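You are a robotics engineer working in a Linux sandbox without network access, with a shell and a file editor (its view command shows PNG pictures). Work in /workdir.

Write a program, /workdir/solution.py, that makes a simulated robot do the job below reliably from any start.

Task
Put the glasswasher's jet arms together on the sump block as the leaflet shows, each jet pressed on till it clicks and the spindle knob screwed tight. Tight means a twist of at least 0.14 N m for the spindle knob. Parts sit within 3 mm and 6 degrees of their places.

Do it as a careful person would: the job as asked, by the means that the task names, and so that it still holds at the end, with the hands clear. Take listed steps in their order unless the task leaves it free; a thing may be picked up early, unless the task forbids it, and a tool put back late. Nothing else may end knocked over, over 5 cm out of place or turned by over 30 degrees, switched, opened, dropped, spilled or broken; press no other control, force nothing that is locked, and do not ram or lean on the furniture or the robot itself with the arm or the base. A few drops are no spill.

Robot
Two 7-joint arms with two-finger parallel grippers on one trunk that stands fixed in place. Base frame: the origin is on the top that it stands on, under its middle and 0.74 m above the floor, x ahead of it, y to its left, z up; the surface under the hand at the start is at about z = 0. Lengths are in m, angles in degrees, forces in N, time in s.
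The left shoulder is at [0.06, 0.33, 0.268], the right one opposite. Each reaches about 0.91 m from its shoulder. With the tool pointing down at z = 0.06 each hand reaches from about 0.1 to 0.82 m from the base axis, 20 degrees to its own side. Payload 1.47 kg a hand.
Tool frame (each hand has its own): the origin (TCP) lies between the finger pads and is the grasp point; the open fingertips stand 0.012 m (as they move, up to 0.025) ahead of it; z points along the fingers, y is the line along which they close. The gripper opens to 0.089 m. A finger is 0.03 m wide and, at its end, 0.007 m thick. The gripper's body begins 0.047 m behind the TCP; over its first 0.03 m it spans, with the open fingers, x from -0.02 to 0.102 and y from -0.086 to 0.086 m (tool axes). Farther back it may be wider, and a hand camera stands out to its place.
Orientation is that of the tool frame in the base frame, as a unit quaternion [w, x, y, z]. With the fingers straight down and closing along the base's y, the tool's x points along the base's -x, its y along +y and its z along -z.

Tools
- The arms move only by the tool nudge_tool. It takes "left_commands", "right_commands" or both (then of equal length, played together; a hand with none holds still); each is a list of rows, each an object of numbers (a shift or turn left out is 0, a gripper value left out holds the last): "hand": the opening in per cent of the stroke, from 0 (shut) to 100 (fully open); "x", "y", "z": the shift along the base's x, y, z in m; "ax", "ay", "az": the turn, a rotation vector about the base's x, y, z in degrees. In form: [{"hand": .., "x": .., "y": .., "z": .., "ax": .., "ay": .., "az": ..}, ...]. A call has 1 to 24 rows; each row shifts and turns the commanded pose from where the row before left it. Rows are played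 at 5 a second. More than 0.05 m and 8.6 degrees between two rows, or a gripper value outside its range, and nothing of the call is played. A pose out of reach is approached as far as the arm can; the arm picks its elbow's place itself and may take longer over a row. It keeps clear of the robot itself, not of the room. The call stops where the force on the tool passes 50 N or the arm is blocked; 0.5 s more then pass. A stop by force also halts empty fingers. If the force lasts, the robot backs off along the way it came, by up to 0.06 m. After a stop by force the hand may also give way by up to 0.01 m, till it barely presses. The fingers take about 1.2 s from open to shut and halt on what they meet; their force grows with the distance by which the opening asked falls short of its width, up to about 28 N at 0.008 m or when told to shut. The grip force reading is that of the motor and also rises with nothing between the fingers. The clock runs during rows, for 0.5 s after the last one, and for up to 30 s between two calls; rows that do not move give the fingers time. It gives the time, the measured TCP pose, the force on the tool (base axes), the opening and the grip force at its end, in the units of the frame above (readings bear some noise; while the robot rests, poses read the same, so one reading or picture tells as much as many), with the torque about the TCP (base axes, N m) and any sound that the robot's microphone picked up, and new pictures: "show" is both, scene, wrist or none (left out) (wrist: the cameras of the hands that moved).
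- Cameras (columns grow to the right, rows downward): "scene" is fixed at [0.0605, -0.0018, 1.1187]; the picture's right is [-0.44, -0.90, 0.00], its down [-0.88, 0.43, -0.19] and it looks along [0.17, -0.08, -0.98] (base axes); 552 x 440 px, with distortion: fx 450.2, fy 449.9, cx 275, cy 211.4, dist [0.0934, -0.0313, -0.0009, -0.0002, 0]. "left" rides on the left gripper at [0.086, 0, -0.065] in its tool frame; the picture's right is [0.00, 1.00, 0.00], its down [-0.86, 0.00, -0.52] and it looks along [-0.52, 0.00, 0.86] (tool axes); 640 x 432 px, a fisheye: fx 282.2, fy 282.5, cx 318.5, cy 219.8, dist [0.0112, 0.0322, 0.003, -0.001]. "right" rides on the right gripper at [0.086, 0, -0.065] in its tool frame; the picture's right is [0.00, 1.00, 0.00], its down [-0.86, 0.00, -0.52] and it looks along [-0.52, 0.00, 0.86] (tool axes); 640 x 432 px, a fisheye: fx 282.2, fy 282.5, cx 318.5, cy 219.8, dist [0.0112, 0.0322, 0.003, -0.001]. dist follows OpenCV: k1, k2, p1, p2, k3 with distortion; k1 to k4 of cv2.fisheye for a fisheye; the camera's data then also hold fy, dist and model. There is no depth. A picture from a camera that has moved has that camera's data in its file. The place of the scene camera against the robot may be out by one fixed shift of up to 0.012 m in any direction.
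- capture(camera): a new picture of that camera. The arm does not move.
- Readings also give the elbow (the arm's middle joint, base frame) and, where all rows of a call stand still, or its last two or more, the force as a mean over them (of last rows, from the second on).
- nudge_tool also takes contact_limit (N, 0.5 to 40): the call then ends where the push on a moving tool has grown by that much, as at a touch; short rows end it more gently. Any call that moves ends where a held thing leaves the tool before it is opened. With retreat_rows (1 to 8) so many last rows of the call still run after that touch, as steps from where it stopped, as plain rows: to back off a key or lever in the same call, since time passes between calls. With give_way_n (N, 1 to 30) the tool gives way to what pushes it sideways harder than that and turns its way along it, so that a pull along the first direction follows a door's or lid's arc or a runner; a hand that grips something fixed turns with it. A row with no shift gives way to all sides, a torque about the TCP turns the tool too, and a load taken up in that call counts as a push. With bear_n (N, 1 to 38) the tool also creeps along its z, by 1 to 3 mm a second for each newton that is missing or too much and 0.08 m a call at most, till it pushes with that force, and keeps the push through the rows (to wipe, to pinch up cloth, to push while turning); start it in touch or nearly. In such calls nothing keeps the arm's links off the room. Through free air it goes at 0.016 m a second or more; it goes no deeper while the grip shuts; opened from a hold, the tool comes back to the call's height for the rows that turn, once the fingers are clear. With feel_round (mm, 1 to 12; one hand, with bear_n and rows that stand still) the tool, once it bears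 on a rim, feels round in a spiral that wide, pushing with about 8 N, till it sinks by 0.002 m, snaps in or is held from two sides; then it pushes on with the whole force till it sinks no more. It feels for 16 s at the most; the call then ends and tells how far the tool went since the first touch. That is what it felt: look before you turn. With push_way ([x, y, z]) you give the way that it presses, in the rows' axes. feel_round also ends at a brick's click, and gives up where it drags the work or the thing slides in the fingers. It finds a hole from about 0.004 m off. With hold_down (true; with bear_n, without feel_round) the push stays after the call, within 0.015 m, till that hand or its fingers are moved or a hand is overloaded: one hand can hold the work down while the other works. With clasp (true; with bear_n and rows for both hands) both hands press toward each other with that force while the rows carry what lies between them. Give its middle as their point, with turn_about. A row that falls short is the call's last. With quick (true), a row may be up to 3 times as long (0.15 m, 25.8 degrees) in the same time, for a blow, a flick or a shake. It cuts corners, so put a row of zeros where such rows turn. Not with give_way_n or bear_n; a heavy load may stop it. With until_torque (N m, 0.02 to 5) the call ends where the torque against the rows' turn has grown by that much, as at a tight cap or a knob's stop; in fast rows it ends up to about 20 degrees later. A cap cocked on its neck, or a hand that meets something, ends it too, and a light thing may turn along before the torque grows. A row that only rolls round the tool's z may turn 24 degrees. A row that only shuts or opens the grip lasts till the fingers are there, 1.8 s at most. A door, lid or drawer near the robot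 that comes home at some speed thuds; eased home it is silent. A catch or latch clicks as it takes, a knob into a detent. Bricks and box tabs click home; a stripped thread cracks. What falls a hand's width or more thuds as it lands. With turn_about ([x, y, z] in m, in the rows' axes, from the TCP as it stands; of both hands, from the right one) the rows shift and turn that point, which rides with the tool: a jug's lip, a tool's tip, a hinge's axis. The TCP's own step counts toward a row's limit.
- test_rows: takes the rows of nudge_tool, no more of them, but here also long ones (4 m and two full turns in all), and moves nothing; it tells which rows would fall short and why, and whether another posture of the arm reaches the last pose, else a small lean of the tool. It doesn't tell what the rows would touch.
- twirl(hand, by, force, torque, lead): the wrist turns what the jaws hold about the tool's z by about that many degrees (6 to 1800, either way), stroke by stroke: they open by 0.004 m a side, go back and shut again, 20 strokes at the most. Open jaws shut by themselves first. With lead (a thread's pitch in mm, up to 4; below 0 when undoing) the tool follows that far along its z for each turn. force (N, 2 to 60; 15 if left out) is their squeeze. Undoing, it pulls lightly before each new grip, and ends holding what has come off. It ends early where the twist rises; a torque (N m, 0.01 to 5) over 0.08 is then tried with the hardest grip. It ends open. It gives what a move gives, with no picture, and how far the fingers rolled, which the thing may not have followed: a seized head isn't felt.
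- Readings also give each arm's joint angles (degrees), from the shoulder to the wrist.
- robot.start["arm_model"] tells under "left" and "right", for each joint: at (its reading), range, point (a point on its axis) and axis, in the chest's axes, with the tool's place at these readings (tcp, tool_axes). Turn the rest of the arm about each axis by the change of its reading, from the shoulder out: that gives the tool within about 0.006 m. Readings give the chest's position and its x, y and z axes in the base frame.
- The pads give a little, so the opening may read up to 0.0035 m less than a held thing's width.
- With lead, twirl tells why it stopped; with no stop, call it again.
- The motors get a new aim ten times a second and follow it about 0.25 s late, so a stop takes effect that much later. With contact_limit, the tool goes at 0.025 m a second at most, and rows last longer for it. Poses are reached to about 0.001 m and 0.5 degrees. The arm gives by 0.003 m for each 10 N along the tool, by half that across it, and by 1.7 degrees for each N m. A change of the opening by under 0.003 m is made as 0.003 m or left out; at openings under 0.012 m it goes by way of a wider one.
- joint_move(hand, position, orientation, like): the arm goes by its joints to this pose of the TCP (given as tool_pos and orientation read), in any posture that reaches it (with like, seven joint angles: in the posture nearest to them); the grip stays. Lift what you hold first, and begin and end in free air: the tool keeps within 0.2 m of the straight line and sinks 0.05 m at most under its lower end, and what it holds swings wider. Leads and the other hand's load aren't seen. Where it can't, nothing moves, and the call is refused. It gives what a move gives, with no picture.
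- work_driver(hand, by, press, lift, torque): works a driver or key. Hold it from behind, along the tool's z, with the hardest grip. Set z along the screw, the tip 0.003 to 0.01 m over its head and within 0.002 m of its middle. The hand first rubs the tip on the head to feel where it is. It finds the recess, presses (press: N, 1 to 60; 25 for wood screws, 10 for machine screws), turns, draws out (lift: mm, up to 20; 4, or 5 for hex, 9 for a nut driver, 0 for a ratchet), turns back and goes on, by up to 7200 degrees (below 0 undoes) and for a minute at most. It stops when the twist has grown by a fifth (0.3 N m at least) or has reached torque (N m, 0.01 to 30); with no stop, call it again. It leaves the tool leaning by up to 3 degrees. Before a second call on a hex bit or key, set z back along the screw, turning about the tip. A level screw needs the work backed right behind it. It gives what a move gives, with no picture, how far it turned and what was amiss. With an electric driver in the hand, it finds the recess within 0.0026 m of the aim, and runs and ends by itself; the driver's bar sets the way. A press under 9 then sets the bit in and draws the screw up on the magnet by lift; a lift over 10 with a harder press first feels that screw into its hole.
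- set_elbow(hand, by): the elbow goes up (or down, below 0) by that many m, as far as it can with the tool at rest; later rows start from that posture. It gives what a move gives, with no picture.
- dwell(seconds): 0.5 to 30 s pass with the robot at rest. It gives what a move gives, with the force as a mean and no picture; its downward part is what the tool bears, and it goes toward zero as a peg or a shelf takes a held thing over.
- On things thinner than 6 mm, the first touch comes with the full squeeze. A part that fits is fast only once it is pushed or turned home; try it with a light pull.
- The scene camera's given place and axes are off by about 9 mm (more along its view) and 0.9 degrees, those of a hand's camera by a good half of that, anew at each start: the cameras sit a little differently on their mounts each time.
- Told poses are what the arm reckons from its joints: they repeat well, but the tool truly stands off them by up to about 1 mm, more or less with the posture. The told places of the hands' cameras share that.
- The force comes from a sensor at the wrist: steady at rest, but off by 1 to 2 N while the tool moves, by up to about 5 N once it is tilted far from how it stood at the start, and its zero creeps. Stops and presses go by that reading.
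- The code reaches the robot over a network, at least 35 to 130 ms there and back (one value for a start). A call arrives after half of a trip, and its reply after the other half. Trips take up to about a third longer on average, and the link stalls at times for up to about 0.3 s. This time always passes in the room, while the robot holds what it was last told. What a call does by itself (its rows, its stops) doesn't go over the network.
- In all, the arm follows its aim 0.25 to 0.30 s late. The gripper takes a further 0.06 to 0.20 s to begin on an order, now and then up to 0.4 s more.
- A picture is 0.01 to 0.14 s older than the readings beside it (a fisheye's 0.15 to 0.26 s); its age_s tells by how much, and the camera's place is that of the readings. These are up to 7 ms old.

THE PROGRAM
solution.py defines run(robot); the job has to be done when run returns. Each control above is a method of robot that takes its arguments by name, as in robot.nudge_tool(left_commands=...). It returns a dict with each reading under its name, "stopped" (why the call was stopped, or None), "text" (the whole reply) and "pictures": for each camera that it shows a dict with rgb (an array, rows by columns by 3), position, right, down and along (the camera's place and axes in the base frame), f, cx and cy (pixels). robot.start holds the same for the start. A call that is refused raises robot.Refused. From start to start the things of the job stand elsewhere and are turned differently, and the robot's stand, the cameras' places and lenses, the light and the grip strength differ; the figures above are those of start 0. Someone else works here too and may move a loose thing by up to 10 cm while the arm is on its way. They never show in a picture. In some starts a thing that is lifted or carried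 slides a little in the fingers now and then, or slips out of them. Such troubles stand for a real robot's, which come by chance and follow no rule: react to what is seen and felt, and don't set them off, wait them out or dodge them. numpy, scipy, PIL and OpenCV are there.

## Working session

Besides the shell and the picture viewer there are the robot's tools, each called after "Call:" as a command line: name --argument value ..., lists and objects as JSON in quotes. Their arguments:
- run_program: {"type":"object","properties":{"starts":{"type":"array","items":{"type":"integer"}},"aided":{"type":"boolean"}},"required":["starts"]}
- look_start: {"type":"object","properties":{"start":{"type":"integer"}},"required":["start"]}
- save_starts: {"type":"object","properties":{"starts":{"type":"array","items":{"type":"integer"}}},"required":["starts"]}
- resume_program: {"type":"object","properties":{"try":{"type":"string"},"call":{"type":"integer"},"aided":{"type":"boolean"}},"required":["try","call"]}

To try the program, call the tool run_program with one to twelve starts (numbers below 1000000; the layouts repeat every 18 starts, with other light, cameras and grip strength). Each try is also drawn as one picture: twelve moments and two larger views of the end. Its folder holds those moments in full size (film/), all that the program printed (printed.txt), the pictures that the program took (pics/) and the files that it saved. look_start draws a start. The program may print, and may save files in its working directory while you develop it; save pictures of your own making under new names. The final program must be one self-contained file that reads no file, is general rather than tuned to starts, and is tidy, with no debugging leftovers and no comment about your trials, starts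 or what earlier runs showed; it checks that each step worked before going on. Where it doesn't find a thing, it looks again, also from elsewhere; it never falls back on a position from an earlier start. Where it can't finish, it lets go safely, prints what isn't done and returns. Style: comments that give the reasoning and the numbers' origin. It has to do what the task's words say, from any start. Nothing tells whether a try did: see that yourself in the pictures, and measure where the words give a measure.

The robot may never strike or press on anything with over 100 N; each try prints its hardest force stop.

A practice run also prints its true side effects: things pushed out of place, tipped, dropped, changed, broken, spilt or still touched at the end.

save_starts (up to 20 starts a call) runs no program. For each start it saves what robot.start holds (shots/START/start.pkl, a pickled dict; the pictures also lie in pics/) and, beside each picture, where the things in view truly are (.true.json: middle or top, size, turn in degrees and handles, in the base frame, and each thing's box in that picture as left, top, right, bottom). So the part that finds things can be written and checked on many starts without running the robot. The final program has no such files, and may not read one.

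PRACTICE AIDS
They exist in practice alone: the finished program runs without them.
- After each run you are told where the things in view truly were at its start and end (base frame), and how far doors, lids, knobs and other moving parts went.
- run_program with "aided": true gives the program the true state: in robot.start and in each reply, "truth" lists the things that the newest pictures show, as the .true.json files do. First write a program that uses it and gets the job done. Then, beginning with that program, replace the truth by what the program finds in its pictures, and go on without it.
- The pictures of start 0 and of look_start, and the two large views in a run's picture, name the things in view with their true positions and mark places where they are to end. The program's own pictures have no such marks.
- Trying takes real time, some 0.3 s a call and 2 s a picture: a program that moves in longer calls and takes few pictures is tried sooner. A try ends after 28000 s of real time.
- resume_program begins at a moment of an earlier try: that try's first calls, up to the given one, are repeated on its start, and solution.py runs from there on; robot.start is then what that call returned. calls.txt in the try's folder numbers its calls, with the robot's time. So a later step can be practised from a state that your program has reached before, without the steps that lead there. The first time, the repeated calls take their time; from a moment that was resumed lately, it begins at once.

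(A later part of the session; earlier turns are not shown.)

```bash
cd /workdir && cat src/a_geometry.py src/b_kit.py src/c_gripper.py src/d_view.py
```

```text
import copy
import math
from dataclasses import dataclass
from itertools import chain, product

import cv2
import numpy as np
from scipy.optimize import least_squares
from scipy.spatial.transform import Rotation


# ---------------------------------------------------------------------------------- geometry

UP = np.array([0.0, 0.0, 1.0])


def vec(*parts):
    return np.hstack(parts).astype(float)


def unit(v):
    return v / np.maximum(np.linalg.norm(v, axis=-1, keepdims=True), 1e-12)


def turn(axis, degrees):
    return Rotation.from_euler(axis, degrees, degrees=True).as_matrix()


def wrap(degrees, period=360.0):
    return (degrees + period / 2) % period - period / 2


def heading(degrees):
    return vec(math.cos(math.radians(degrees)), math.sin(math.radians(degrees)), 0)


def bearing(v):
    return math.degrees(math.atan2(v[1], v[0]))


def apart(a, b):
    """Distance between two places as seen from above."""
    return math.hypot(a[0] - b[0], a[1] - b[1])


def pointing_down(yaw, lean=0.0):
    """Tool axes with the fingers down and the hand camera looking toward `yaw`.

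    A lean swings the fingertips toward `yaw`, about the line along which they close.
    """
    return turn("z", yaw) @ turn("y", -lean) @ np.diag([-1.0, 1.0, -1.0])


def yaw_of(rot):
    return bearing(rot[:, 1]) - 90.0


def lean_of(rot):
    return math.degrees(math.atan2(-rot[2, 0], -rot[2, 2]))


class Trouble(Exception):
    """A step went wrong in a way that its caller has to deal with."""


class HeldUp(Trouble):
    """The robot would not or could not make a move."""


# ----------------------------------------------------------------------------------- the kit
# Sizes were measured in calibrated hand-camera pictures. A part's place is the middle of its foot.

@dataclass(frozen=True)
class Round:
    """A turned part."""
    name: str
    count: int
    colour: str
    profile: tuple      # (radius, height) in mm, from the foot up
    bore: float         # radius of the hole in its top
    grip: float         # height of the fingertips over its foot when it is held
    tilts: tuple = (90,)    # how else it can come to rest after a fall

    @property
    def radius(self):
        return max(radius for radius, _ in self.profile) / 1000

    @property
    def height(self):
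        return self.profile[-1][1] / 1000


@dataclass(frozen=True)
class JetArm:
    """A tapered bar with a round hub, nipples on top and a coloured cap on each end."""
    name: str
    count: int
    colour: str
    radius: float       # of the hub
    height: float
    reach: float        # from the hub's middle to the cap
    half_widths: tuple  # at the hub and at the cap
    nipples: tuple      # their distances from the hub's middle, on either side
    nipple_radius: float
    play: float         # the degrees by which it can rock on the spindle
    grip: float
    bore: float = 0.0065

    def width_at(self, x):
        return 2 * np.interp(x, (self.radius, self.reach), self.half_widths)


PIPE = Round("overflow pipe", 1, "black", ((11.9, 0.7), (11.9, 51.7)), 0.0088, 0.033)
FILTER = Round("filter", 1, "yellow", ((22.4, 0.7), (22.4, 38), (24.8, 38), (24.8, 49.5)), 0.0195, 0.032,
               (86, 180))
RING = Round("slip ring", 2, "white", ((17, 0.3), (17, 8.6)), 0.0065, 0.001)
SPACER = Round("spacer", 1, "green", ((12.9, 0.3), (12.9, 21.5)), 0.0064, 0.004)
KNOB = Round("spindle knob", 1, "black", ((7.7, 0.2), (7.7, 5.2), (14.3, 5.2), (14.3, 14.8)), 0.0042,
             0.002, (90, 180))
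BLUE_JET = Round("blue jet", 6, "blue", ((8.85, 0.4), (8.85, 11.6), (4, 17.1)), 0.0014, 0.002,
                 (90, 133, 180))
RED_JET = Round("red jet", 2, "red", ((7.75, 0.3), (7.75, 10.5), (4, 17.1)), 0.0014, 0.002,
                (90, 122, 180))
WASH_ARM = JetArm("wash arm", 1, "blue", 0.0219, 0.0198, 0.134, (0.0175, 0.0131),
                  (0.048, 0.084, 0.120), 0.0039, 3.8, 0.003)
RINSE_ARM = JetArm("rinse arm", 1, "red", 0.0159, 0.0138, 0.113, (0.0116, 0.0081),
                   (0.100,), 0.0029, 7.3, 0.002)
ROUND_KINDS = (FILTER, BLUE_JET, RED_JET, SPACER, RING, PIPE, KNOB)

NIPPLE_HEIGHT = 0.0061
CAP_LENGTH = 0.007

# The sump block: its origin is on the bench under the spindle, its x points to the filter's well.
BLOCK_HALF = (0.105, 0.055)
BLOCK_TOP = 0.031
WELL_FLOOR = 0.008
WELLS = {PIPE: (-0.068, 0.0127), FILTER: (0.068, 0.0235)}     # place along x, radius
BOSS_TOP = 0.066
SPINDLE_TOP = 0.156
THREAD_START = 0.1485   # the knob's foot drops this far before it has to be turned
SPINDLE = Round("spindle", 1, "grey", ((6, 0), (6, 156)), 0, 0)
SPINDLE_PROFILE = ((21.4, 31), (19.1, 66), (5.9, 66), (5.9, 139), (4, 139), (4, 154), (3, 156))

# The leaflet leans back from its front foot.
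LEAFLET_WIDTH, LEAFLET_DEPTH, LEAFLET_HEIGHT = 0.42, 0.193, 0.265


@dataclass(eq=False)
class Thing:
    """Something at a known place, with its axes in the base frame."""
    kind: object
    pos: np.ndarray
    rot: np.ndarray

    @property
    def yaw(self):
        """The way its x points; for a part that has fallen over, the way its top points."""
        return yaw_of(self.rot)

    @property
    def tilt(self):
        return math.degrees(math.acos(np.clip(self.rot[2, 2], -1, 1)))

    @property
    def middle(self):
        return self.carry(self.kind.height / 2 * UP)

    @property
    def fallen(self):
        return self.tilt > 45

    def carry(self, points):
        """From its own frame into the base frame."""
        return self.pos + points @ self.rot.T

    def local(self, points):
        return (points - self.pos) @ self.rot

    def seen_from(self, pos, rot):
        """The same thing in the frame that has this place and these axes."""
        return Thing(self.kind, (self.pos - pos) @ rot, rot.T @ self.rot)

    def bounds(self):
        """The corners of the box round it, in its own frame."""
        kind = self.kind
        if isinstance(kind, Round):
            corner = vec(kind.radius, kind.radius, kind.height)
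        elif isinstance(kind, JetArm):
            corner = vec(kind.reach + CAP_LENGTH, kind.half_widths[0], kind.height)
        else:
            corner = vec(BLOCK_HALF, BLOCK_TOP)
        return corner * (-1, -1, 0), corner


def standing(kind, pos, yaw=0.0):
    return Thing(kind, np.array(pos, float), turn("z", yaw))


def resting(kind, pos, yaw, tilt):
    """A part at rest on the bench with its foot over `pos`, so far tilted toward `yaw`."""
    sine, cosine = math.sin(math.radians(tilt)), math.cos(math.radians(tilt))
    foot = max(radius * sine - z * cosine for radius, z in kind.profile) / 1000 if tilt else 0
    return Thing(kind, vec(pos[:2], foot), turn("z", yaw) @ turn("y", tilt))


def settled(part):
    """How a part comes to rest when it is let go just over the bench."""
    tilts = (0, *part.kind.tilts) if isinstance(part.kind, Round) else (0,)
    return resting(part.kind, part.pos, part.yaw, min(tilts, key=lambda tilt: abs(tilt - part.tilt)))


# ----------------------------------------------------------------------------------- gripper

STROKE = 0.089


def tip_lead(width):
    """How far the fingertips stand ahead of the TCP.

    Each finger swings on a 55 mm link, which gives the data sheet's 12 mm open and 25 mm at most.
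    """
    return math.sqrt(0.055 ** 2 - (width / 2 - 0.009) ** 2) - 0.0297


def gripper_boxes(width):
    """The hand as boxes in the tool frame, each reaching from its front face z back to the wrist.

    Rows are x from, x to, y from, y to, z; sizes as one hand's camera shows the other hand.
    """
    half, tip = width / 2, tip_lead(width)
    finger = [(-0.0165, 0.0165, half, half + 0.007, tip),
              (-0.0165, 0.0165, half, half + 0.014, tip - 0.011),
              (-0.016, 0.016, half, half + 0.028, tip - 0.036),
              (-0.012, 0.012, half, half + 0.042, tip - 0.050),
              (-0.012, 0.012, half, min(half + 0.054, 0.089), tip - 0.060)]
    mirrored = [(x0, x1, -y1, -y0, z) for x0, x1, y0, y1, z in finger]
    body = [(-0.028, 0.028, -0.056, 0.056, -0.046),
            (-0.039, 0.039, -0.056, 0.056, -0.085),
            (0.0, 0.108, -0.017, 0.017, -0.060),       # the camera on its stalk
            (-0.059, 0.0, -0.022, 0.022, -0.078),      # the small box opposite the camera
            (-0.048, 0.048, -0.048, 0.048, -0.15)]     # the wrist
    return np.array(finger + mirrored + body)


def finger_outline(width):
    """Straight stretches of the fingers' outline against the bench, in the tool frame."""
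    stretches = [((-10.0, 0.04, -1.69), (11.0, 0.04, -1.69), 12),       # pad's front edge
                 ((-14.17, 0.04, -5.0), (-14.17, 0.04, -26.0), 12),     # pad's far edge
                 ((16.34, 6.86, -3.0), (16.34, 6.86, -13.0), 8),        # finger's near edge
                 ((16.21, 3.8, -2.85), (16.21, 5.8, -2.85), 3)]         # fingertip
    if width < 0.06:
        stretches.append(((8.31, 13.81, -15.0), (8.31, 13.81, -28.0), 8))  # rib on its back
    tip = vec(0, width / 2, tip_lead(width))
    return join(*(line((tip + np.array(a) / 1000) * side, (tip + np.array(b) / 1000) * side, count)
                  for a, b, count in stretches for side in (vec(1, 1, 1), vec(1, -1, 1))))


# ---------------------------------------------------------------------------------- pictures

# The hand camera's nominal place and axes (right, down, along) in the tool frame.
CAMERA_PLACE = np.array([0.086, 0.0, -0.065])
CAMERA_AXES = Rotation.from_euler("zy", [90, -31.12], degrees=True).as_matrix()


class View:
    """A hand camera's picture with the pose of the tool that took it."""

    def __init__(self, picture, tool_pos, tool_rot, width, mount):
        self.lens = {key: picture[key] for key in ("f", "fy", "cx", "cy", "dist")}
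        self.rgb = cv2.GaussianBlur(picture["rgb"].astype(np.float32), (0, 0), 0.6)
        self.tool_pos, self.tool_rot, self.width = tool_pos, tool_rot, width
        self.screens = []       # things that hide what is behind them
        self.colours = self.unhidden = None
        self.set_mount(mount)

    def set_mount(self, mount):
        """`mount` is the camera's shift (m) and turn (rad) off its nominal place, in its axes."""
        self.pos = self.from_tool(CAMERA_PLACE + CAMERA_AXES @ mount[:3])
        self.rot = self.tool_rot @ CAMERA_AXES @ Rotation.from_rotvec(mount[3:6]).as_matrix()

    def from_tool(self, points):
        return self.tool_pos + points @ self.tool_rot.T

    def past(self, screens):
        """The same picture, for looking at what is not behind these things."""
        view = copy.copy(self)
        view.screens, view.unhidden = screens, None
        return view

    def project(self, points):
        """Pixels of base-frame points, by OpenCV's fisheye model."""
        x, y, z = np.moveaxis((points - self.pos) @ self.rot, -1, 0)
        radius = np.maximum(np.hypot(x, y), 1e-9)
        angle = np.minimum(np.arctan2(radius, z), 1.6)
        scale = angle * np.polyval([*self.lens["dist"][::-1], 1.0], angle * angle) / radius
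        return np.stack([self.lens["cx"] + self.lens["f"] * x * scale,
                         self.lens["cy"] + self.lens["fy"] * y * scale], -1)

    def ray(self, pixels):
        """The directions in the base frame in which pixels look."""
        offset = (pixels - (self.lens["cx"], self.lens["cy"])) / (self.lens["f"], self.lens["fy"])
        bent = angle = np.linalg.norm(offset, axis=-1, keepdims=True)
        for _ in range(8):
            angle = bent / np.polyval([*self.lens["dist"][::-1], 1.0], angle * angle)
        return np.concatenate([unit(offset) * np.sin(angle), np.cos(angle)], -1) @ self.rot.T

    def in_frame(self, pixels):
        """Within the picture and its image circle, whose rim is black from about 325 px on."""
        rows, columns = self.rgb.shape[:2]
        u, v = pixels[..., 0], pixels[..., 1]
        return ((u > 3) & (u < columns - 4) & (v > 3) & (v < rows - 4)
                & (np.hypot(u - self.lens["cx"], v - self.lens["cy"]) < 315))

    def hidden(self, points, margin=0.001):
        """Which points lie behind the hand's own fingers or body, or behind a screen."""
        tool = Thing("hand", self.tool_pos, self.tool_rot)
        boxes = [(tool, vec(x0, y0, -0.15), vec(x1, y1, z))
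                 for x0, x1, y0, y1, z in gripper_boxes(self.width)[:11]]
        behind = np.zeros(points.shape[:-1], bool)
        for frame, low, high in boxes + [(thing, *thing.bounds()) for thing in self.screens]:
            eye = frame.local(self.pos)
            way = frame.local(points) - eye
            way = np.where(np.abs(way) < 1e-9, 1e-9, way)
            first, second = (low - margin - eye) / way, (high + margin - eye) / way
            enter, leave = np.minimum(first, second).max(-1), np.maximum(first, second).min(-1)
            behind |= (enter < leave) & (enter < 1) & (leave > 0)
        return behind

    def sees(self, points):
        return self.in_frame(self.project(points)) & ~self.hidden(points)

    def open_pixels(self):
        """1 where the picture shows the room, 0 where it shows the hand, a screen or nothing."""
        if self.unhidden is None:
            rows, columns = self.rgb.shape[:2]
            pixels = np.dstack(np.meshgrid(np.arange(1.5, columns, 4), np.arange(1.5, rows, 4)))
            free = self.in_frame(pixels) & ~self.hidden(self.pos + self.ray(pixels), 0.002)
            self.unhidden = cv2.resize(free.astype(np.float32), (columns, rows))
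        return self.unhidden

    def sample(self, pixels, image=None, how=cv2.INTER_LINEAR):
        image = self.rgb if image is None else image
        rows = pixels.reshape(-1, pixels.shape[-2], 2).astype(np.float32)
        values = cv2.remap(image, rows, None, how, borderMode=cv2.BORDER_REPLICATE)
        return values.reshape(pixels.shape[:-1] + image.shape[2:])


# Edges of a model are arrays of shape (n, 2, 3): a point on an edge and a second one 0.1 mm
# further along it, so that moving or projecting the array takes the edge's direction along.

def join(*edges):
    return np.concatenate(edges)


def line(start, end, count):
    points = np.linspace(start, end, count)
    return np.stack([points, points + 1e-4 * unit(np.subtract(end, start))], 1)


def arc(radius, z, start=0.0, span=360.0, count=36):
    angles = np.radians(start + span * (np.arange(count) + 0.5) / count)
    angles = np.stack([angles, angles + 1e-4 / radius], 1)
    return np.stack([radius * np.cos(angles), radius * np.sin(angles), np.full_like(angles, z)], -1)


def across(view, edges):
    """Where edges lie in the picture, and the direction across them."""
    pixels = view.project(edges)
    along = unit(pixels[..., 1, :] - pixels[..., 0, :])
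    return pixels[..., 0, :], np.stack([along[..., 1], -along[..., 0]], -1)


def edge_contrast(view, edges):
    """Relative change of colour over 2 px across each edge; edges may have leading axes."""
    pixels, normals = across(view, edges)
    a, b = view.sample(pixels + normals), view.sample(pixels - normals)
    return np.linalg.norm(a - b, axis=-1) / (np.linalg.norm(a + b, axis=-1) / 2 + 20)


def nearest_edges(view, edges, reach):
    """Looks up to `reach` px across each model edge for the picture's edge, to a fraction of a px.

    Gives the pixels, the normals and which of them showed an edge at all.
    """
    pixels, normals = across(view, edges)
    steps = np.arange(-reach - 0.75, reach + 0.8, 0.25)
    colours = view.sample(pixels[:, None] + steps[:, None] * normals[:, None], how=cv2.INTER_CUBIC)
    slope = np.linalg.norm(colours[:, 4:] - colours[:, :-4], axis=-1)
    left, middle, right = slope[:, :-2], slope[:, 1:-1], slope[:, 2:]
    steps = steps[3:-3]
    peaks = middle * ((middle >= left) & (middle > right)) / (1 + (steps / reach) ** 2)
    pick = np.arange(len(edges)), peaks.argmax(1)
    bend = np.minimum(left[pick] - 2 * middle[pick] + right[pick], -1e-6)
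    offset = steps[pick[1]] + 0.25 * np.clip((left[pick] - right[pick]) / (2 * bend), -1, 1)
    # Grain alone makes slopes of up to about 3 grey levels a pixel.
    return pixels + offset[:, None] * normals, normals, peaks[pick] > 3.5


def best_guess(views, model, guesses):
    """Of the guessed parameters, those whose edges show the most contrast."""
    scores = np.zeros(len(guesses))
    for view in views:
        edges = np.array([model(view, guess) for guess in guesses])
        pixels = view.project(edges[..., 0, :])
        # The cap and the root keep a few glaring edges from outvoting many faint ones.
        contrast = np.sqrt(np.minimum(edge_contrast(view, edges), 0.25))
        shown = view.sample(pixels, view.open_pixels()) > 0.9
        if shown.any():
            scores += np.where(shown, contrast, contrast[shown].mean()).sum(1)
    return np.array(guesses[scores.argmax()], float)


def fit_edges(views, model, start, spread, reaches=(3.0, 1.5, 1.0), occluded=True):
    """Adjusts the parameters of `model(view, parameters)` till its edges lie on the pictures'.

    `spread` tells how far each parameter may be expected to lie from `start`. Gives the
    parameters, how many edges were found within 0.7 px, and how many were in sight.
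    """
    start, spread = np.array(start, float), np.array(spread, float)
    values = start.copy()
    for reach in reaches:
        matches, shown_count = [], 0
        for view in views:
            edges = model(view, values)
            shown = view.sees(edges[:, 0]) if occluded else np.ones(len(edges), bool)
            pixels, normals, found = nearest_edges(view, edges, reach)
            keep = shown & found
            matches.append((view, keep, pixels[keep], normals[keep]))
            shown_count += shown.sum()
        if sum(keep.sum() for _, keep, _, _ in matches) < 2 * len(values) + 4:
            return values, 0, shown_count

        def misses(trial):
            points = [model(view, trial)[keep, 0] for view, keep, _, _ in matches]
            return np.concatenate([((view.project(at) - pixels) * normals).sum(1) for at, (
                view, _, pixels, normals) in zip(points, matches)])

        def cost(steps):
            # A good edge is found to about 0.2 px, which sets the weight of the expectation.
            return np.r_[misses(start + steps * spread), 0.2 * steps / np.hypot(1, steps / 3) ** 0.5]

        steps = least_squares(cost, (values - start) / spread, loss="cauchy", f_scale=0.25 * reach,
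                              max_nfev=12).x
        values = start + steps * spread
    return values, (np.abs(misses(values)) < 0.7).sum(), shown_count


def calibrate(views):
    """Finds how a hand camera really sits on its mount, from the fingers in its pictures.

    The fingers are the one thing whose place in the tool frame is known exactly, and they stand
    just where the camera has to be right. Pictures at several openings fix all six freedoms.
    """
    # The mount may be out by 2 cm, so first try shifts on a grid of 1.5 x 1.5 x 3 mm.
    shifts = np.mgrid[-0.018:0.0181:0.0015, -0.018:0.0181:0.0015, -0.024:0.0241:0.003]
    shifts = shifts.reshape(3, -1).T
    scores = np.zeros(len(shifts))
    for view in views:
        view.set_mount(np.zeros(6))
        edges = view.from_tool(finger_outline(view.width)[::2])
        pixels, normals = across(view, edges[None] - (shifts @ view.rot.T)[:, None, None])
        grey = cv2.GaussianBlur(np.log(view.rgb.mean(2) + 10), (0, 0), 1.5)
        a, b = view.sample(pixels + 3 * normals, grey), view.sample(pixels - 3 * normals, grey)
        # Fingers are black: an edge counts the more, the darker its dark side is.
        dark = np.minimum(a, b) < np.percentile(grey[grey > math.log(14)], 25)
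        scores += (np.minimum(np.abs(a - b), 0.6) * dark).sum(1)

    def model(view, mount):
        view.set_mount(mount)
        return view.from_tool(finger_outline(view.width))

    # The camera's axes are good to about 0.4 degrees (0.007 rad).
    return fit_edges(views, model, vec(shifts[scores.argmax()], 0, 0, 0),
                     [0.003] * 3 + [0.007] * 3, reaches=(5.0, 3.0, 1.5, 1.0), occluded=False)[0]
```

```bash
cd /workdir && cat src/e_shapes.py src/f_find.py
```

```text
# ------------------------------------------------------------------------ what things look like

def turned_edges(profile, bore, eye):
    """The edges of a turned part that show from `eye`, both in the part's own frame."""
    radii, heights = np.array(profile, float).T / 1000
    edges = [arc(radius, z) for radius, z in zip(radii, heights)]
    if bore > 0.003:
        edges += [arc(bore, heights[-1], count=20), arc(bore, heights[0], count=20)]
    for r0, z0, r1, z1 in zip(radii, heights, radii[1:], heights[1:]):
        if z1 > z0:
            # The line of sight grazes a cone's flank this far round from the eye's side.
            cosine = (r0 + (r1 - r0) * (eye[2] - z0) / (z1 - z0)) / max(apart(eye, (0, 0)), 1e-6)
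            for side in (-1, 1) if abs(cosine) < 1 else ():
                way = heading(bearing(eye) + side * math.degrees(math.acos(cosine)))
                flank = line(r0 * way + z0 * UP, r1 * way + z1 * UP, 3 + int((z1 - z0) / 0.003))
                edges.append(flank[1:-1])
    edges = join(*edges)
    # An edge is hidden if the way from it to the eye runs through the part.
    way = edges[:, :1] + np.linspace(0.001, 0.06, 40)[:, None] * unit(eye - edges[:, :1])
    radius, z = np.hypot(way[..., 0], way[..., 1]), way[..., 2]
    solid = ((z > heights[0]) & (z < heights[-1]) & (radius > bore)
             & (radius < np.interp(z, heights, radii) - 1e-4))
    return edges[~solid.any(1)]


def arm_edges(kind):
    """The outline of a jet arm's top face, with its bore and the tops of its nipples."""
    z, (inner, outer) = kind.height, kind.half_widths
    root = math.sqrt(kind.radius ** 2 - inner ** 2)
    bulge = math.degrees(math.acos(inner / kind.radius)) - 8
    edges = [arc(kind.bore, z, count=24)]
    for a in (-1, 1):
        edges.append(arc(kind.radius, z, 90 * a - bulge, 2 * bulge, 8))
        edges.append(line(vec(a * kind.reach, -0.6 * outer, z), vec(a * kind.reach, 0.6 * outer, z), 5))
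        edges += [line(vec(a * root, b * inner, z), vec(a * kind.reach, b * outer, z), 24)[1:-1]
                  for b in (-1, 1)]
        edges += [arc(kind.nipple_radius, z + NIPPLE_HEIGHT, count=10) + vec(a * x, 0, 0)
                  for x in kind.nipples]
    return join(*edges)


def nipple_edges(arm, x, view):
    """One nipple and the stretch of the arm's outline next to it."""
    kind, at = arm.kind, vec(x, 0, 0)
    profile = [(1000 * kind.nipple_radius, 1000 * z) for z in (kind.height, kind.height + NIPPLE_HEIGHT)]
    outline = arm_edges(kind)
    outline = outline[(np.abs(outline[:, 0, 0] - x) < 0.025) & (outline[:, 0, 2] < kind.height + 0.001)]
    return join(outline, turned_edges(profile, 0, arm.local(view.pos) - at) + at)


def block_edges():
    corners = [vec(a * BLOCK_HALF[0], b * BLOCK_HALF[1], BLOCK_TOP)
               for a, b in ((1, 1), (-1, 1), (-1, -1), (1, -1))]
    sides = [line(a, b, 26)[1:-1] for a, b in zip(corners, corners[1:] + corners[:1])]
    return join(*sides, *(arc(radius, BLOCK_TOP) + vec(x, 0, 0) for x, radius in WELLS.values()))


def spindle_edges(block, view):
    """The spindle's thread and the shoulder under it."""
    edges = turned_edges(((5.9, 124),) + SPINDLE_PROFILE[3:], 0, block.local(view.pos))
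    return edges[edges[:, 0, 2] > 0.125]


def edges_of(thing, view):
    eye = thing.local(view.pos)
    if isinstance(thing.kind, Round):
        return turned_edges(thing.kind.profile, thing.kind.bore, eye)
    if isinstance(thing.kind, JetArm):
        return arm_edges(thing.kind)
    return join(block_edges(), turned_edges(SPINDLE_PROFILE, 0, eye))


def fit_thing(views, thing, spread, search=(), axes=np.eye(3), edges=edges_of):
    """Moves a thing's model till it fits the pictures; gives the thing so moved and the fit's worth,
    which is the share of its edges in sight that were found.

    `spread` holds the expected error of its shift along `axes` (m) and of its turn about them
    (degrees), 0 where it is fixed. `search` lists (index, range, step) to be tried as well.
    """
    spread = np.array(spread, float)
    free = spread > 0
    own = {view: edges(thing, view) for view in views}

    def moved(values):
        change = np.zeros(6)
        change[free] = values
        spin = Rotation.from_rotvec(axes @ change[3:], degrees=True).as_matrix()
        return Thing(thing.kind, thing.pos + axes @ change[:3], spin @ thing.rot)

    def model(view, values):
        return moved(values).carry(own[view])

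    values, found, shown = fit_edges(views, model, np.zeros(free.sum()), spread[free])
    if search:
        grids = np.meshgrid(*(np.arange(-span, span + step / 2, step) for _, span, step in search))
        guesses = np.zeros((grids[0].size, 6))
        for (index, _, _), grid in zip(search, grids):
            guesses[:, index] = grid.ravel()
        rival = fit_edges(views, model, best_guess(views, model, guesses[:, free]), spread[free])
        # Among many guesses one may fit by chance, so it has to be clearly better.
        if rival[1] > found + 0.1 * shown:
            values, found, shown = rival[0], rival[1], max(shown, rival[2])
    return moved(values), found / max(shown, 10)


def ramp(value, low, high):
    return np.clip((value - low) / (high - low), 0, 1)


def colour_maps(view):
    """For each colour, how much each pixel is of it (0 to 1).

    Colours are taken as log ratios to the bench's green in the same picture, which cancels
    exposure and colour cast. Against the bench, grey things come out 0.3 less green than red.
    """
    if view.colours is None:
        logs = np.log(view.rgb + 6)
        ahead = view.pos + view.rot[:, 2] * view.pos[2]
        spots = np.mgrid[-0.25:0.25:0.01, -0.25:0.25:0.01, 0:1].reshape(3, -1).T + ahead * (1, 1, 0)
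        samples = view.sample(view.project(spots[view.sees(spots)]), logs)
        greenness = samples[:, 1] - samples[:, 0]
        bench = np.median(samples[greenness > np.percentile(greenness, 85) - 0.12], 0)
        red, green, blue = np.moveaxis(logs - bench, -1, 0)
        over_red, over_blue = green - red, green - blue
        grey = ramp(-over_red, 0.10, 0.20) * ramp(-over_red, -0.75, -0.55) * ramp(
            -np.abs(over_blue), -0.40, -0.25)
        mat = ramp(-np.abs(over_red), -0.20, -0.12) * ramp(-np.abs(over_blue), -0.22, -0.14)
        lit = (mat * ramp(green, -1.0, -0.75)).astype(np.float32)
        # Black plastic is glossy and mirrors the green, so it is told by being darker than the
        # bench right around it.
        shade = green - cv2.blur(lit * green, (61, 61)) / (cv2.blur(lit, (61, 61)) + 0.02)
        dull = ramp(-np.abs(over_red + 0.1), -0.45, -0.30) * ramp(-np.abs(over_blue), -0.35, -0.22)
        view.colours = {
            "bench": lit,
            "grey": grey,
            "blue": ramp(-over_blue, 0.22, 0.42),
            "red": ramp(-over_red, 0.70, 1.00) * ramp(-over_blue, -0.75, -0.50),
            "yellow": ramp(over_blue, 0.45, 0.75) * ramp(-over_red, 0.20, 0.35),
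            "green": ramp(over_blue, 0.18, 0.32) * ramp(over_red, 0.10, 0.25),
            "white": grey * ramp(green, 0.10, 0.30),
            "black": np.maximum(dull * ramp(-shade, 0.40, 0.60), grey * ramp(-shade, 0.15, 0.30))}
    return view.colours


# ------------------------------------------------------------------------------ finding things

# Plans of the bench cover what the hands can reach, in cells of 3 mm.
CELL = 0.003
PLAN = np.moveaxis(np.mgrid[-0.06:0.84:CELL, -0.99:0.90:CELL], 0, -1)


def plan_of(views, z, colours):
    """The named colours on the level z as seen from above, nearer cameras counting for more."""
    points = np.dstack([PLAN, np.full(PLAN.shape[:2], z)])
    sums, total = np.zeros((len(colours),) + PLAN.shape[:2], np.float32), 1e-6
    for view in views:
        pixels = view.project(points)
        weight = (view.sample(pixels, view.open_pixels()) * view.in_frame(pixels)
                  * (view.pos[2] / np.linalg.norm(points - view.pos, axis=-1)) ** 4)
        total = total + weight
        for layer, colour in zip(sums, colours):
            layer += weight * view.sample(pixels, colour_maps(view)[colour])
    return sums / total


def best_match(layers, pattern, radius, yaws):
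    """Lays a pattern on a plan at every place and yaw; gives the best place, yaw and score.

    `pattern(x, y)` lists (layer, region, weight); the score is the weighted mean of the regions.
    """
    cells = int(radius / CELL)
    x, y = np.mgrid[-cells:cells + 1, -cells:cells + 1] * CELL
    best = (None, None, -1.0)
    for yaw in yaws:
        c, s = heading(yaw)[:2]
        score = sum(weight * cv2.filter2D(layers[layer], -1, (region / region.sum()).astype(np.float32),
                                          borderType=cv2.BORDER_CONSTANT)
                    for layer, region, weight in pattern(c * x + s * y, c * y - s * x))
        cell = np.unravel_index(score.argmax(), score.shape)
        if score[cell] > best[2]:
            best = (vec(PLAN[cell], 0), yaw, float(score[cell]))
    return best


def closest(views, pos, count):
    return sorted(views, key=lambda view: not view.sees(pos[None])[0] or apart(view.pos, pos))[:count]


def fit_block(views, block, span):
    search = ((0, span, 0.002), (1, span, 0.002), (5, 3, 1)) if span else ()
    return fit_thing(closest(views, block.pos, 4), block, (0.003, 0.003, 0, 0, 0, 2), search)


def find_block(views):
    def pattern(x, y):
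        out = np.maximum(np.abs(x) - BLOCK_HALF[0], np.abs(y) - BLOCK_HALF[1])
        return [(0, (out < 0) & (out > -0.02), 0.5), (1, (out > 0.004) & (out < 0.025), 0.5)]

    pos, yaw, score = best_match(plan_of(views, BLOCK_TOP, ("grey", "bench")), pattern, 0.16,
                                 range(0, 180, 3))
    if score < 0.6:
        return None
    # Only its two unlike wells tell the block's ends apart.
    fits = [fit_block(views, standing("block", pos, yaw + half_turn), 0.006) for half_turn in (0, 180)]
    return max(fits, key=lambda fit: fit[1])[0]


def find_leaflet(views):
    """Its front foot: a pale strip with bench before it and on both sides."""
    def pattern(x, y):
        beside = np.abs(y) - LEAFLET_WIDTH / 2
        strip = (x > 0) & (x < 0.03)
        return [(0, strip & (beside < 0), 0.35), (1, (x < 0) & (x > -0.03) & (beside < 0), 0.35),
                (1, strip & (beside > 0) & (beside < 0.03), 0.3)]

    pos, yaw, score = best_match(plan_of(views, 0.002, ("grey", "bench")), pattern, 0.25,
                                 np.arange(-30, 31, 1.5))
    return standing("leaflet", pos, yaw) if score > 0.6 else None


def find_bench(views):
    """The bench top's far end and its two sides, where walls may stand."""
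    top = plan_of(views, 0.0, ("bench",))[0] > 0.5
    rows = np.flatnonzero(top.sum(1) * CELL > 0.15)
    columns = np.flatnonzero(top.sum(0) * CELL > 0.15)
    return PLAN[rows[-1], 0, 0], PLAN[0, columns[0], 1], PLAN[0, columns[-1], 1]


def find_jet_arm(views, kind):
    def pattern(x, y):
        beside = np.abs(y) - np.interp(np.abs(x), (0, kind.reach), kind.half_widths)
        beyond = np.abs(x) - kind.reach
        return [(0, (beside < -0.002) & (beyond < 0), 0.4),
                (1, (beside > 0.003) & (beside < 0.012) & (beyond < 0), 0.3),
                (2, (beside < -0.002) & (beyond > 0) & (beyond < CAP_LENGTH), 0.3)]

    layers = plan_of(views, kind.height - 0.002, ("grey", "bench", kind.colour))
    pos, yaw, score = best_match(layers, pattern, 0.15, range(0, 180, 2))
    if score < 0.62:
        return None
    return fit_thing(closest(views, pos, 3), standing(kind, pos, yaw), (0.003, 0.003, 0, 0, 0, 2),
                     ((0, 0.004, 0.002), (1, 0.004, 0.002), (5, 2, 1)))[0]


def rims_of(profile):
    return join(*(arc(radius / 1000, z / 1000, count=24)[:, 0] for radius, z in profile))


def coloured_rims(view, part):
    """Points round the stretch of a part that has its colour: of the filter, what shows of its collar."""
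    if part.kind is not FILTER:
        return part.carry(rims_of(part.kind.profile))
    edges = edges_of(part, view)[:, 0]
    return part.carry(edges[np.hypot(edges[:, 0], edges[:, 1]) > FILTER.radius - 0.001])


def likeness(view, thing):
    """How well a patch of the part's colour fills just the part's outline; None if out of sight."""
    rims = coloured_rims(view, thing)
    if view.sees(rims).mean() < 0.9:
        return None
    pixels = view.project(rims)
    pad = 4 + int(0.006 * view.lens["f"] / np.linalg.norm(thing.pos - view.pos))
    corner = np.maximum(pixels.min(0).astype(int) - pad - 1, 0)
    end = pixels.max(0).astype(int) + pad + 2
    window = np.s_[corner[1]:end[1], corner[0]:end[0]]
    colour, bench = (colour_maps(view)[name][window] for name in (thing.kind.colour, "bench"))

    def filled(outline):
        mask = np.zeros(colour.shape, np.uint8)
        corners = cv2.convexHull(np.round((outline - corner) * 16).astype(np.int32))
        return cv2.fillConvexPoly(mask, corners, 1, cv2.LINE_8, 4)

    inside = filled(pixels)
    away = cv2.distanceTransform(1 - inside, cv2.DIST_L2, 3)
    around = (away > 1.5) & (away <= pad)
    inside = cv2.erode(inside, np.ones((2, 2), np.uint8))
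    if thing.kind is FILTER and thing.local(view.pos)[2] < FILTER.height:
        # Seen from its foot, the mesh hides most of the collar.
        inside &= 1 - filled(view.project(thing.carry(rims_of(FILTER.profile[:2]))))
    elif thing.kind in (RING, FILTER):
        inside &= 1 - filled(view.project(thing.carry(arc(thing.kind.bore, thing.kind.height)[:, 0])))
    if not inside.any() or not around.any():
        return None
    # The bench around it tells a real part from its drawing in the leaflet.
    score = (colour[inside > 0].mean() * max(1 - 2.5 * colour[around].mean(), 0)
             * ramp(bench[around].mean(), 0.0, 0.35))
    if thing.kind is FILTER and thing.fallen:
        # Little of its collar may show, so its grey mesh has to speak for it as well.
        mesh = view.project(thing.carry(line(0.015 * UP, 0.03 * UP, 8)[:, 0]))
        score *= 0.6 + 2 * view.sample(mesh, colour_maps(view)["grey"]).mean()
    return score


def shifted_to(view, pixel, part, middle=None):
    """The part so shifted on the bench that a point of it, or else its colour, lies behind a pixel."""
    way, middle = view.ray(pixel), coloured_rims(view, part).mean(0) if middle is None else middle
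    return Thing(part.kind, part.pos + view.pos + way * (middle[2] - view.pos[2]) / way[2] - middle, part.rot)


def poses_in(view, kind, tilts):
    """How parts of this kind would rest if the patches of their colour were such parts."""
    mask = (colour_maps(view)[kind.colour] * view.open_pixels() > 0.5).astype(np.uint8)
    _, labels, boxes, middles = cv2.connectedComponentsWithStats(mask)
    depth = cv2.distanceTransform(mask, cv2.DIST_L2, 3)
    peaks = np.argwhere((depth == cv2.dilate(depth, np.ones((15, 15)))) & (depth > 3))
    poses = [resting(kind, (0, 0), yaw, tilt) for tilt in tilts
             for yaw in (range(0, 360, 20) if tilt % 180 else (0,))]

    def size(pixel, pixels):
        """The length on the bench of so many pixels, against the part's diameter."""
        way = view.ray(pixel)
        distance = (kind.height / 2 - view.pos[2]) / way[2] if way[2] < -0.3 else 0
        return pixels * distance / view.lens["f"] / (2 * kind.radius)

    longest = 1.6 * math.hypot(1, kind.height / (2 * kind.radius))
    spots = [(pixel, poses) for box, pixel in zip(boxes[1:], middles[1:])
             if 0.6 < size(pixel, max(box[2:4])) < longest]
    # A part that has merged with a shadow or a neighbour still shows as a bulge of its own width.
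    spots += [(vec(u, v), poses[:1]) for v, u in peaks if 0.7 < size(vec(u, v), 2 * depth[v, u]) < 1.4
              and size(vec(u, v), max(boxes[labels[v, u], 2:4])) > longest]
    return [shifted_to(view, pixel, shifted_to(view, pixel, part)) for pixel, parts in spots for part in parts]


def find_round(views, kind, tilts, taken, least):
    """Parts of this kind on the bench with their scores, the best first, clear of `taken` things."""
    rated = []
    for part in (part for view in views for part in poses_in(view, kind, tilts)):
        if any(covers(other, part.middle) for other in taken):
            continue
        scores = [score for view in views if apart(view.pos, part.pos) < 1.8 * view.pos[2]
                  and (score := likeness(view, part)) is not None]
        if scores:
            # Other things hide a part from some sides, so the better half of the views decides.
            rated.append((np.mean(sorted(scores)[len(scores) // 2:]), part))
    found = []
    for score, part in sorted(rated, key=lambda pair: -pair[0]):
        if score > least and all(apart(part.middle, other.middle) > 1.7 * kind.radius for _, other in found):
            found.append((score, part))
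    return found


def patch_outline(view, part):
    """The outline, to a third of a pixel, of the patch of the part's colour that is nearest to it."""
    mask = (colour_maps(view)[part.kind.colour] * view.open_pixels()).astype(np.float32)
    mask = (cv2.resize(mask, None, fx=3, fy=3) > 0.5).astype(np.uint8)
    outlines = [(contour[:, 0] - 1) / 3 for contour in cv2.findContours(
        mask, cv2.RETR_EXTERNAL, cv2.CHAIN_APPROX_NONE)[0] if len(contour) > 150]
    return min(outlines, key=lambda pixels: np.linalg.norm(pixels.mean(0) - view.project(part.middle)),
               default=None)


def match_outline(view, outline, part):
    """Shifts a part onto an outline; gives how far they still differ (px) and the part so shifted.

    They are compared by how far each reaches in 36 directions. Blur may shrink a patch all round.
    """
    ways = unit(arc(1, 0)[:, 0, :2])
    for _ in range(2):
        pixels = view.project(coloured_rims(view, part))
        gaps = (outline @ ways.T).max(0) - (pixels @ ways.T).max(0)
        shift = 2 * gaps @ ways / len(ways)
        part = shifted_to(view, view.project(part.middle) + shift, part, part.middle)
    return np.std(gaps - ways @ shift) + 0.1 * abs(gaps.mean() + 1), part


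def socket_sign(view, part):
    """For a jet whose foot would face the camera, 1 if its dark socket shows and -1 if not; else 0."""
    if part.kind not in (BLUE_JET, RED_JET) or unit(part.local(view.pos))[2] > -0.5:
        return 0
    inner, outer = (view.sample(view.project(part.carry(arc(radius, 0)[:, 0]))).mean()
                    for radius in (0.002, 0.006))
    return 1 if inner < 0.8 * outer else -1


def rests(part, tilt, step):
    """The part at rest with this tilt and its middle where it is, turned every so many degrees."""
    for yaw in range(0, 360, step) if tilt % 180 else (part.yaw,):
        pose = resting(part.kind, part.middle, yaw, tilt)
        yield Thing(part.kind, pose.pos + (part.middle - pose.middle) * (1, 1, 0), pose.rot)


def fit_loose(view, part):
    # From afar, a tall part that lies may have passed for a standing one a third of its height away.
    span = max(0.009, part.kind.height / 3 * part.fallen)
    search, spin = ((0, span, 0.001), (1, span, 0.001)), 5 if 10 < part.tilt < 170 else 0
    if isinstance(part.kind, JetArm):
        search, spin = search + ((5, 1.8, 0.6),), 2
    return fit_thing([view], part, (0.003, 0.003, 0, 0, 0, spin), search)


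def rate_by_edges(view, part):
    """Ways of resting as (rating, worth, part), by the share of their edges that is found."""
    for pose in [part] + [pose for tilt in (0, *part.kind.tilts) for pose in rests(part, tilt, 15)]:
        seen, worth = fit_loose(view, pose)
        # Turned end for end, the filter and the knob have much the same edges. The filter's collar
        # has to be yellow, though, and upside down the knob shows a collar that is hard to find.
        hint = min(likeness(view, seen) or 0, 0.8) if part.kind is FILTER else 0.25 * (seen.tilt > 170)
        yield worth + hint + 0.1 * (pose is part), worth, seen


def rate_by_outline(view, part, outline):
    """Edges that are found speak for a way of resting, an outline that differs speaks against it."""
    seen, worth = fit_loose(view, part)
    fits = [(seen, worth, 0.1 - min(match_outline(view, outline, seen)[0], 1.2))]
    for tilt in (0, *part.kind.tilts):
        misfit, pose = min((match_outline(view, outline, pose) for pose in rests(part, tilt, 6)),
                           key=lambda pair: pair[0])
        fits.append((*fit_thing([view], pose, (0.001, 0.001, 0, 0, 0, 0)), -min(misfit, 1.2)))
    return [(worth + bonus + 0.3 * socket_sign(view, seen), worth, seen)
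            for seen, worth, bonus in fits if apart(seen.middle, part.middle) < 0.03]


def find_again(view, part):
    """A loose part as a close look shows it, however it rests, or None if it is not there."""
    if isinstance(part.kind, JetArm):
        seen, worth = fit_loose(view, part)
        return seen if worth > 0.4 else None
    # Black parts merge with their shadows, and of the filter only the collar has a colour.
    outline = None if part.kind in (PIPE, KNOB, FILTER) else patch_outline(view, part)
    rated = rate_by_edges(view, part) if outline is None else rate_by_outline(view, part, outline)
    rating, worth, seen = max(rated, key=lambda entry: entry[0], default=(0, 0, None))
    return seen if worth > 0.4 or rating > 1 else None


def find_crescent(view, arm, x):
    """Shifts an arm along itself till a nipple's side, which is always in shade, is where it shows."""
    radius, foot = arm.kind.nipple_radius, vec(x, 0, arm.kind.height)
    facing = bearing(arm.local(view.pos) - foot)
    side = join(*(arc(radius, z, facing - 50, 100, 7) for z in np.linspace(0.001, 0.0045, 4)))
    beside = join(arc(radius + 0.0012, 0, facing - 90, 180, 14),
                  arc(radius - 0.0012, NIPPLE_HEIGHT, facing - 70, 140, 10))
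    shifts = np.arange(-0.004, 0.0041, 0.00025)[:, None] * vec(1, 0, 0)
    dark, light = (np.log(view.sample(view.project(arm.carry(foot + shifts[:, None] + edges[:, 0])))
                          + 10).mean((1, 2)) for edges in (side, beside))
    best = (light - dark).argmax()
    # The side is about 0.3 darker; a tenth of that may be no more than grain.
    return Thing(arm.kind, arm.carry(shifts[best]), arm.rot) if light[best] - dark[best] > 0.1 else arm


def covers(thing, pos):
    """Whether a place on the bench is taken up by that thing."""
    x, y, _ = thing.local(pos)
    if isinstance(thing.kind, Round):
        return apart(thing.middle, pos) < thing.kind.radius + apart(thing.middle, thing.pos) + 0.005
    if isinstance(thing.kind, JetArm):
        return abs(x) < thing.kind.reach + CAP_LENGTH + 0.008 and abs(y) < thing.kind.radius
    if thing.kind == "leaflet":
        return x > 0 and abs(y) < LEAFLET_WIDTH / 2 + 0.005
    return abs(x) < BLOCK_HALF[0] + 0.01 and abs(y) < BLOCK_HALF[1] + 0.01
```

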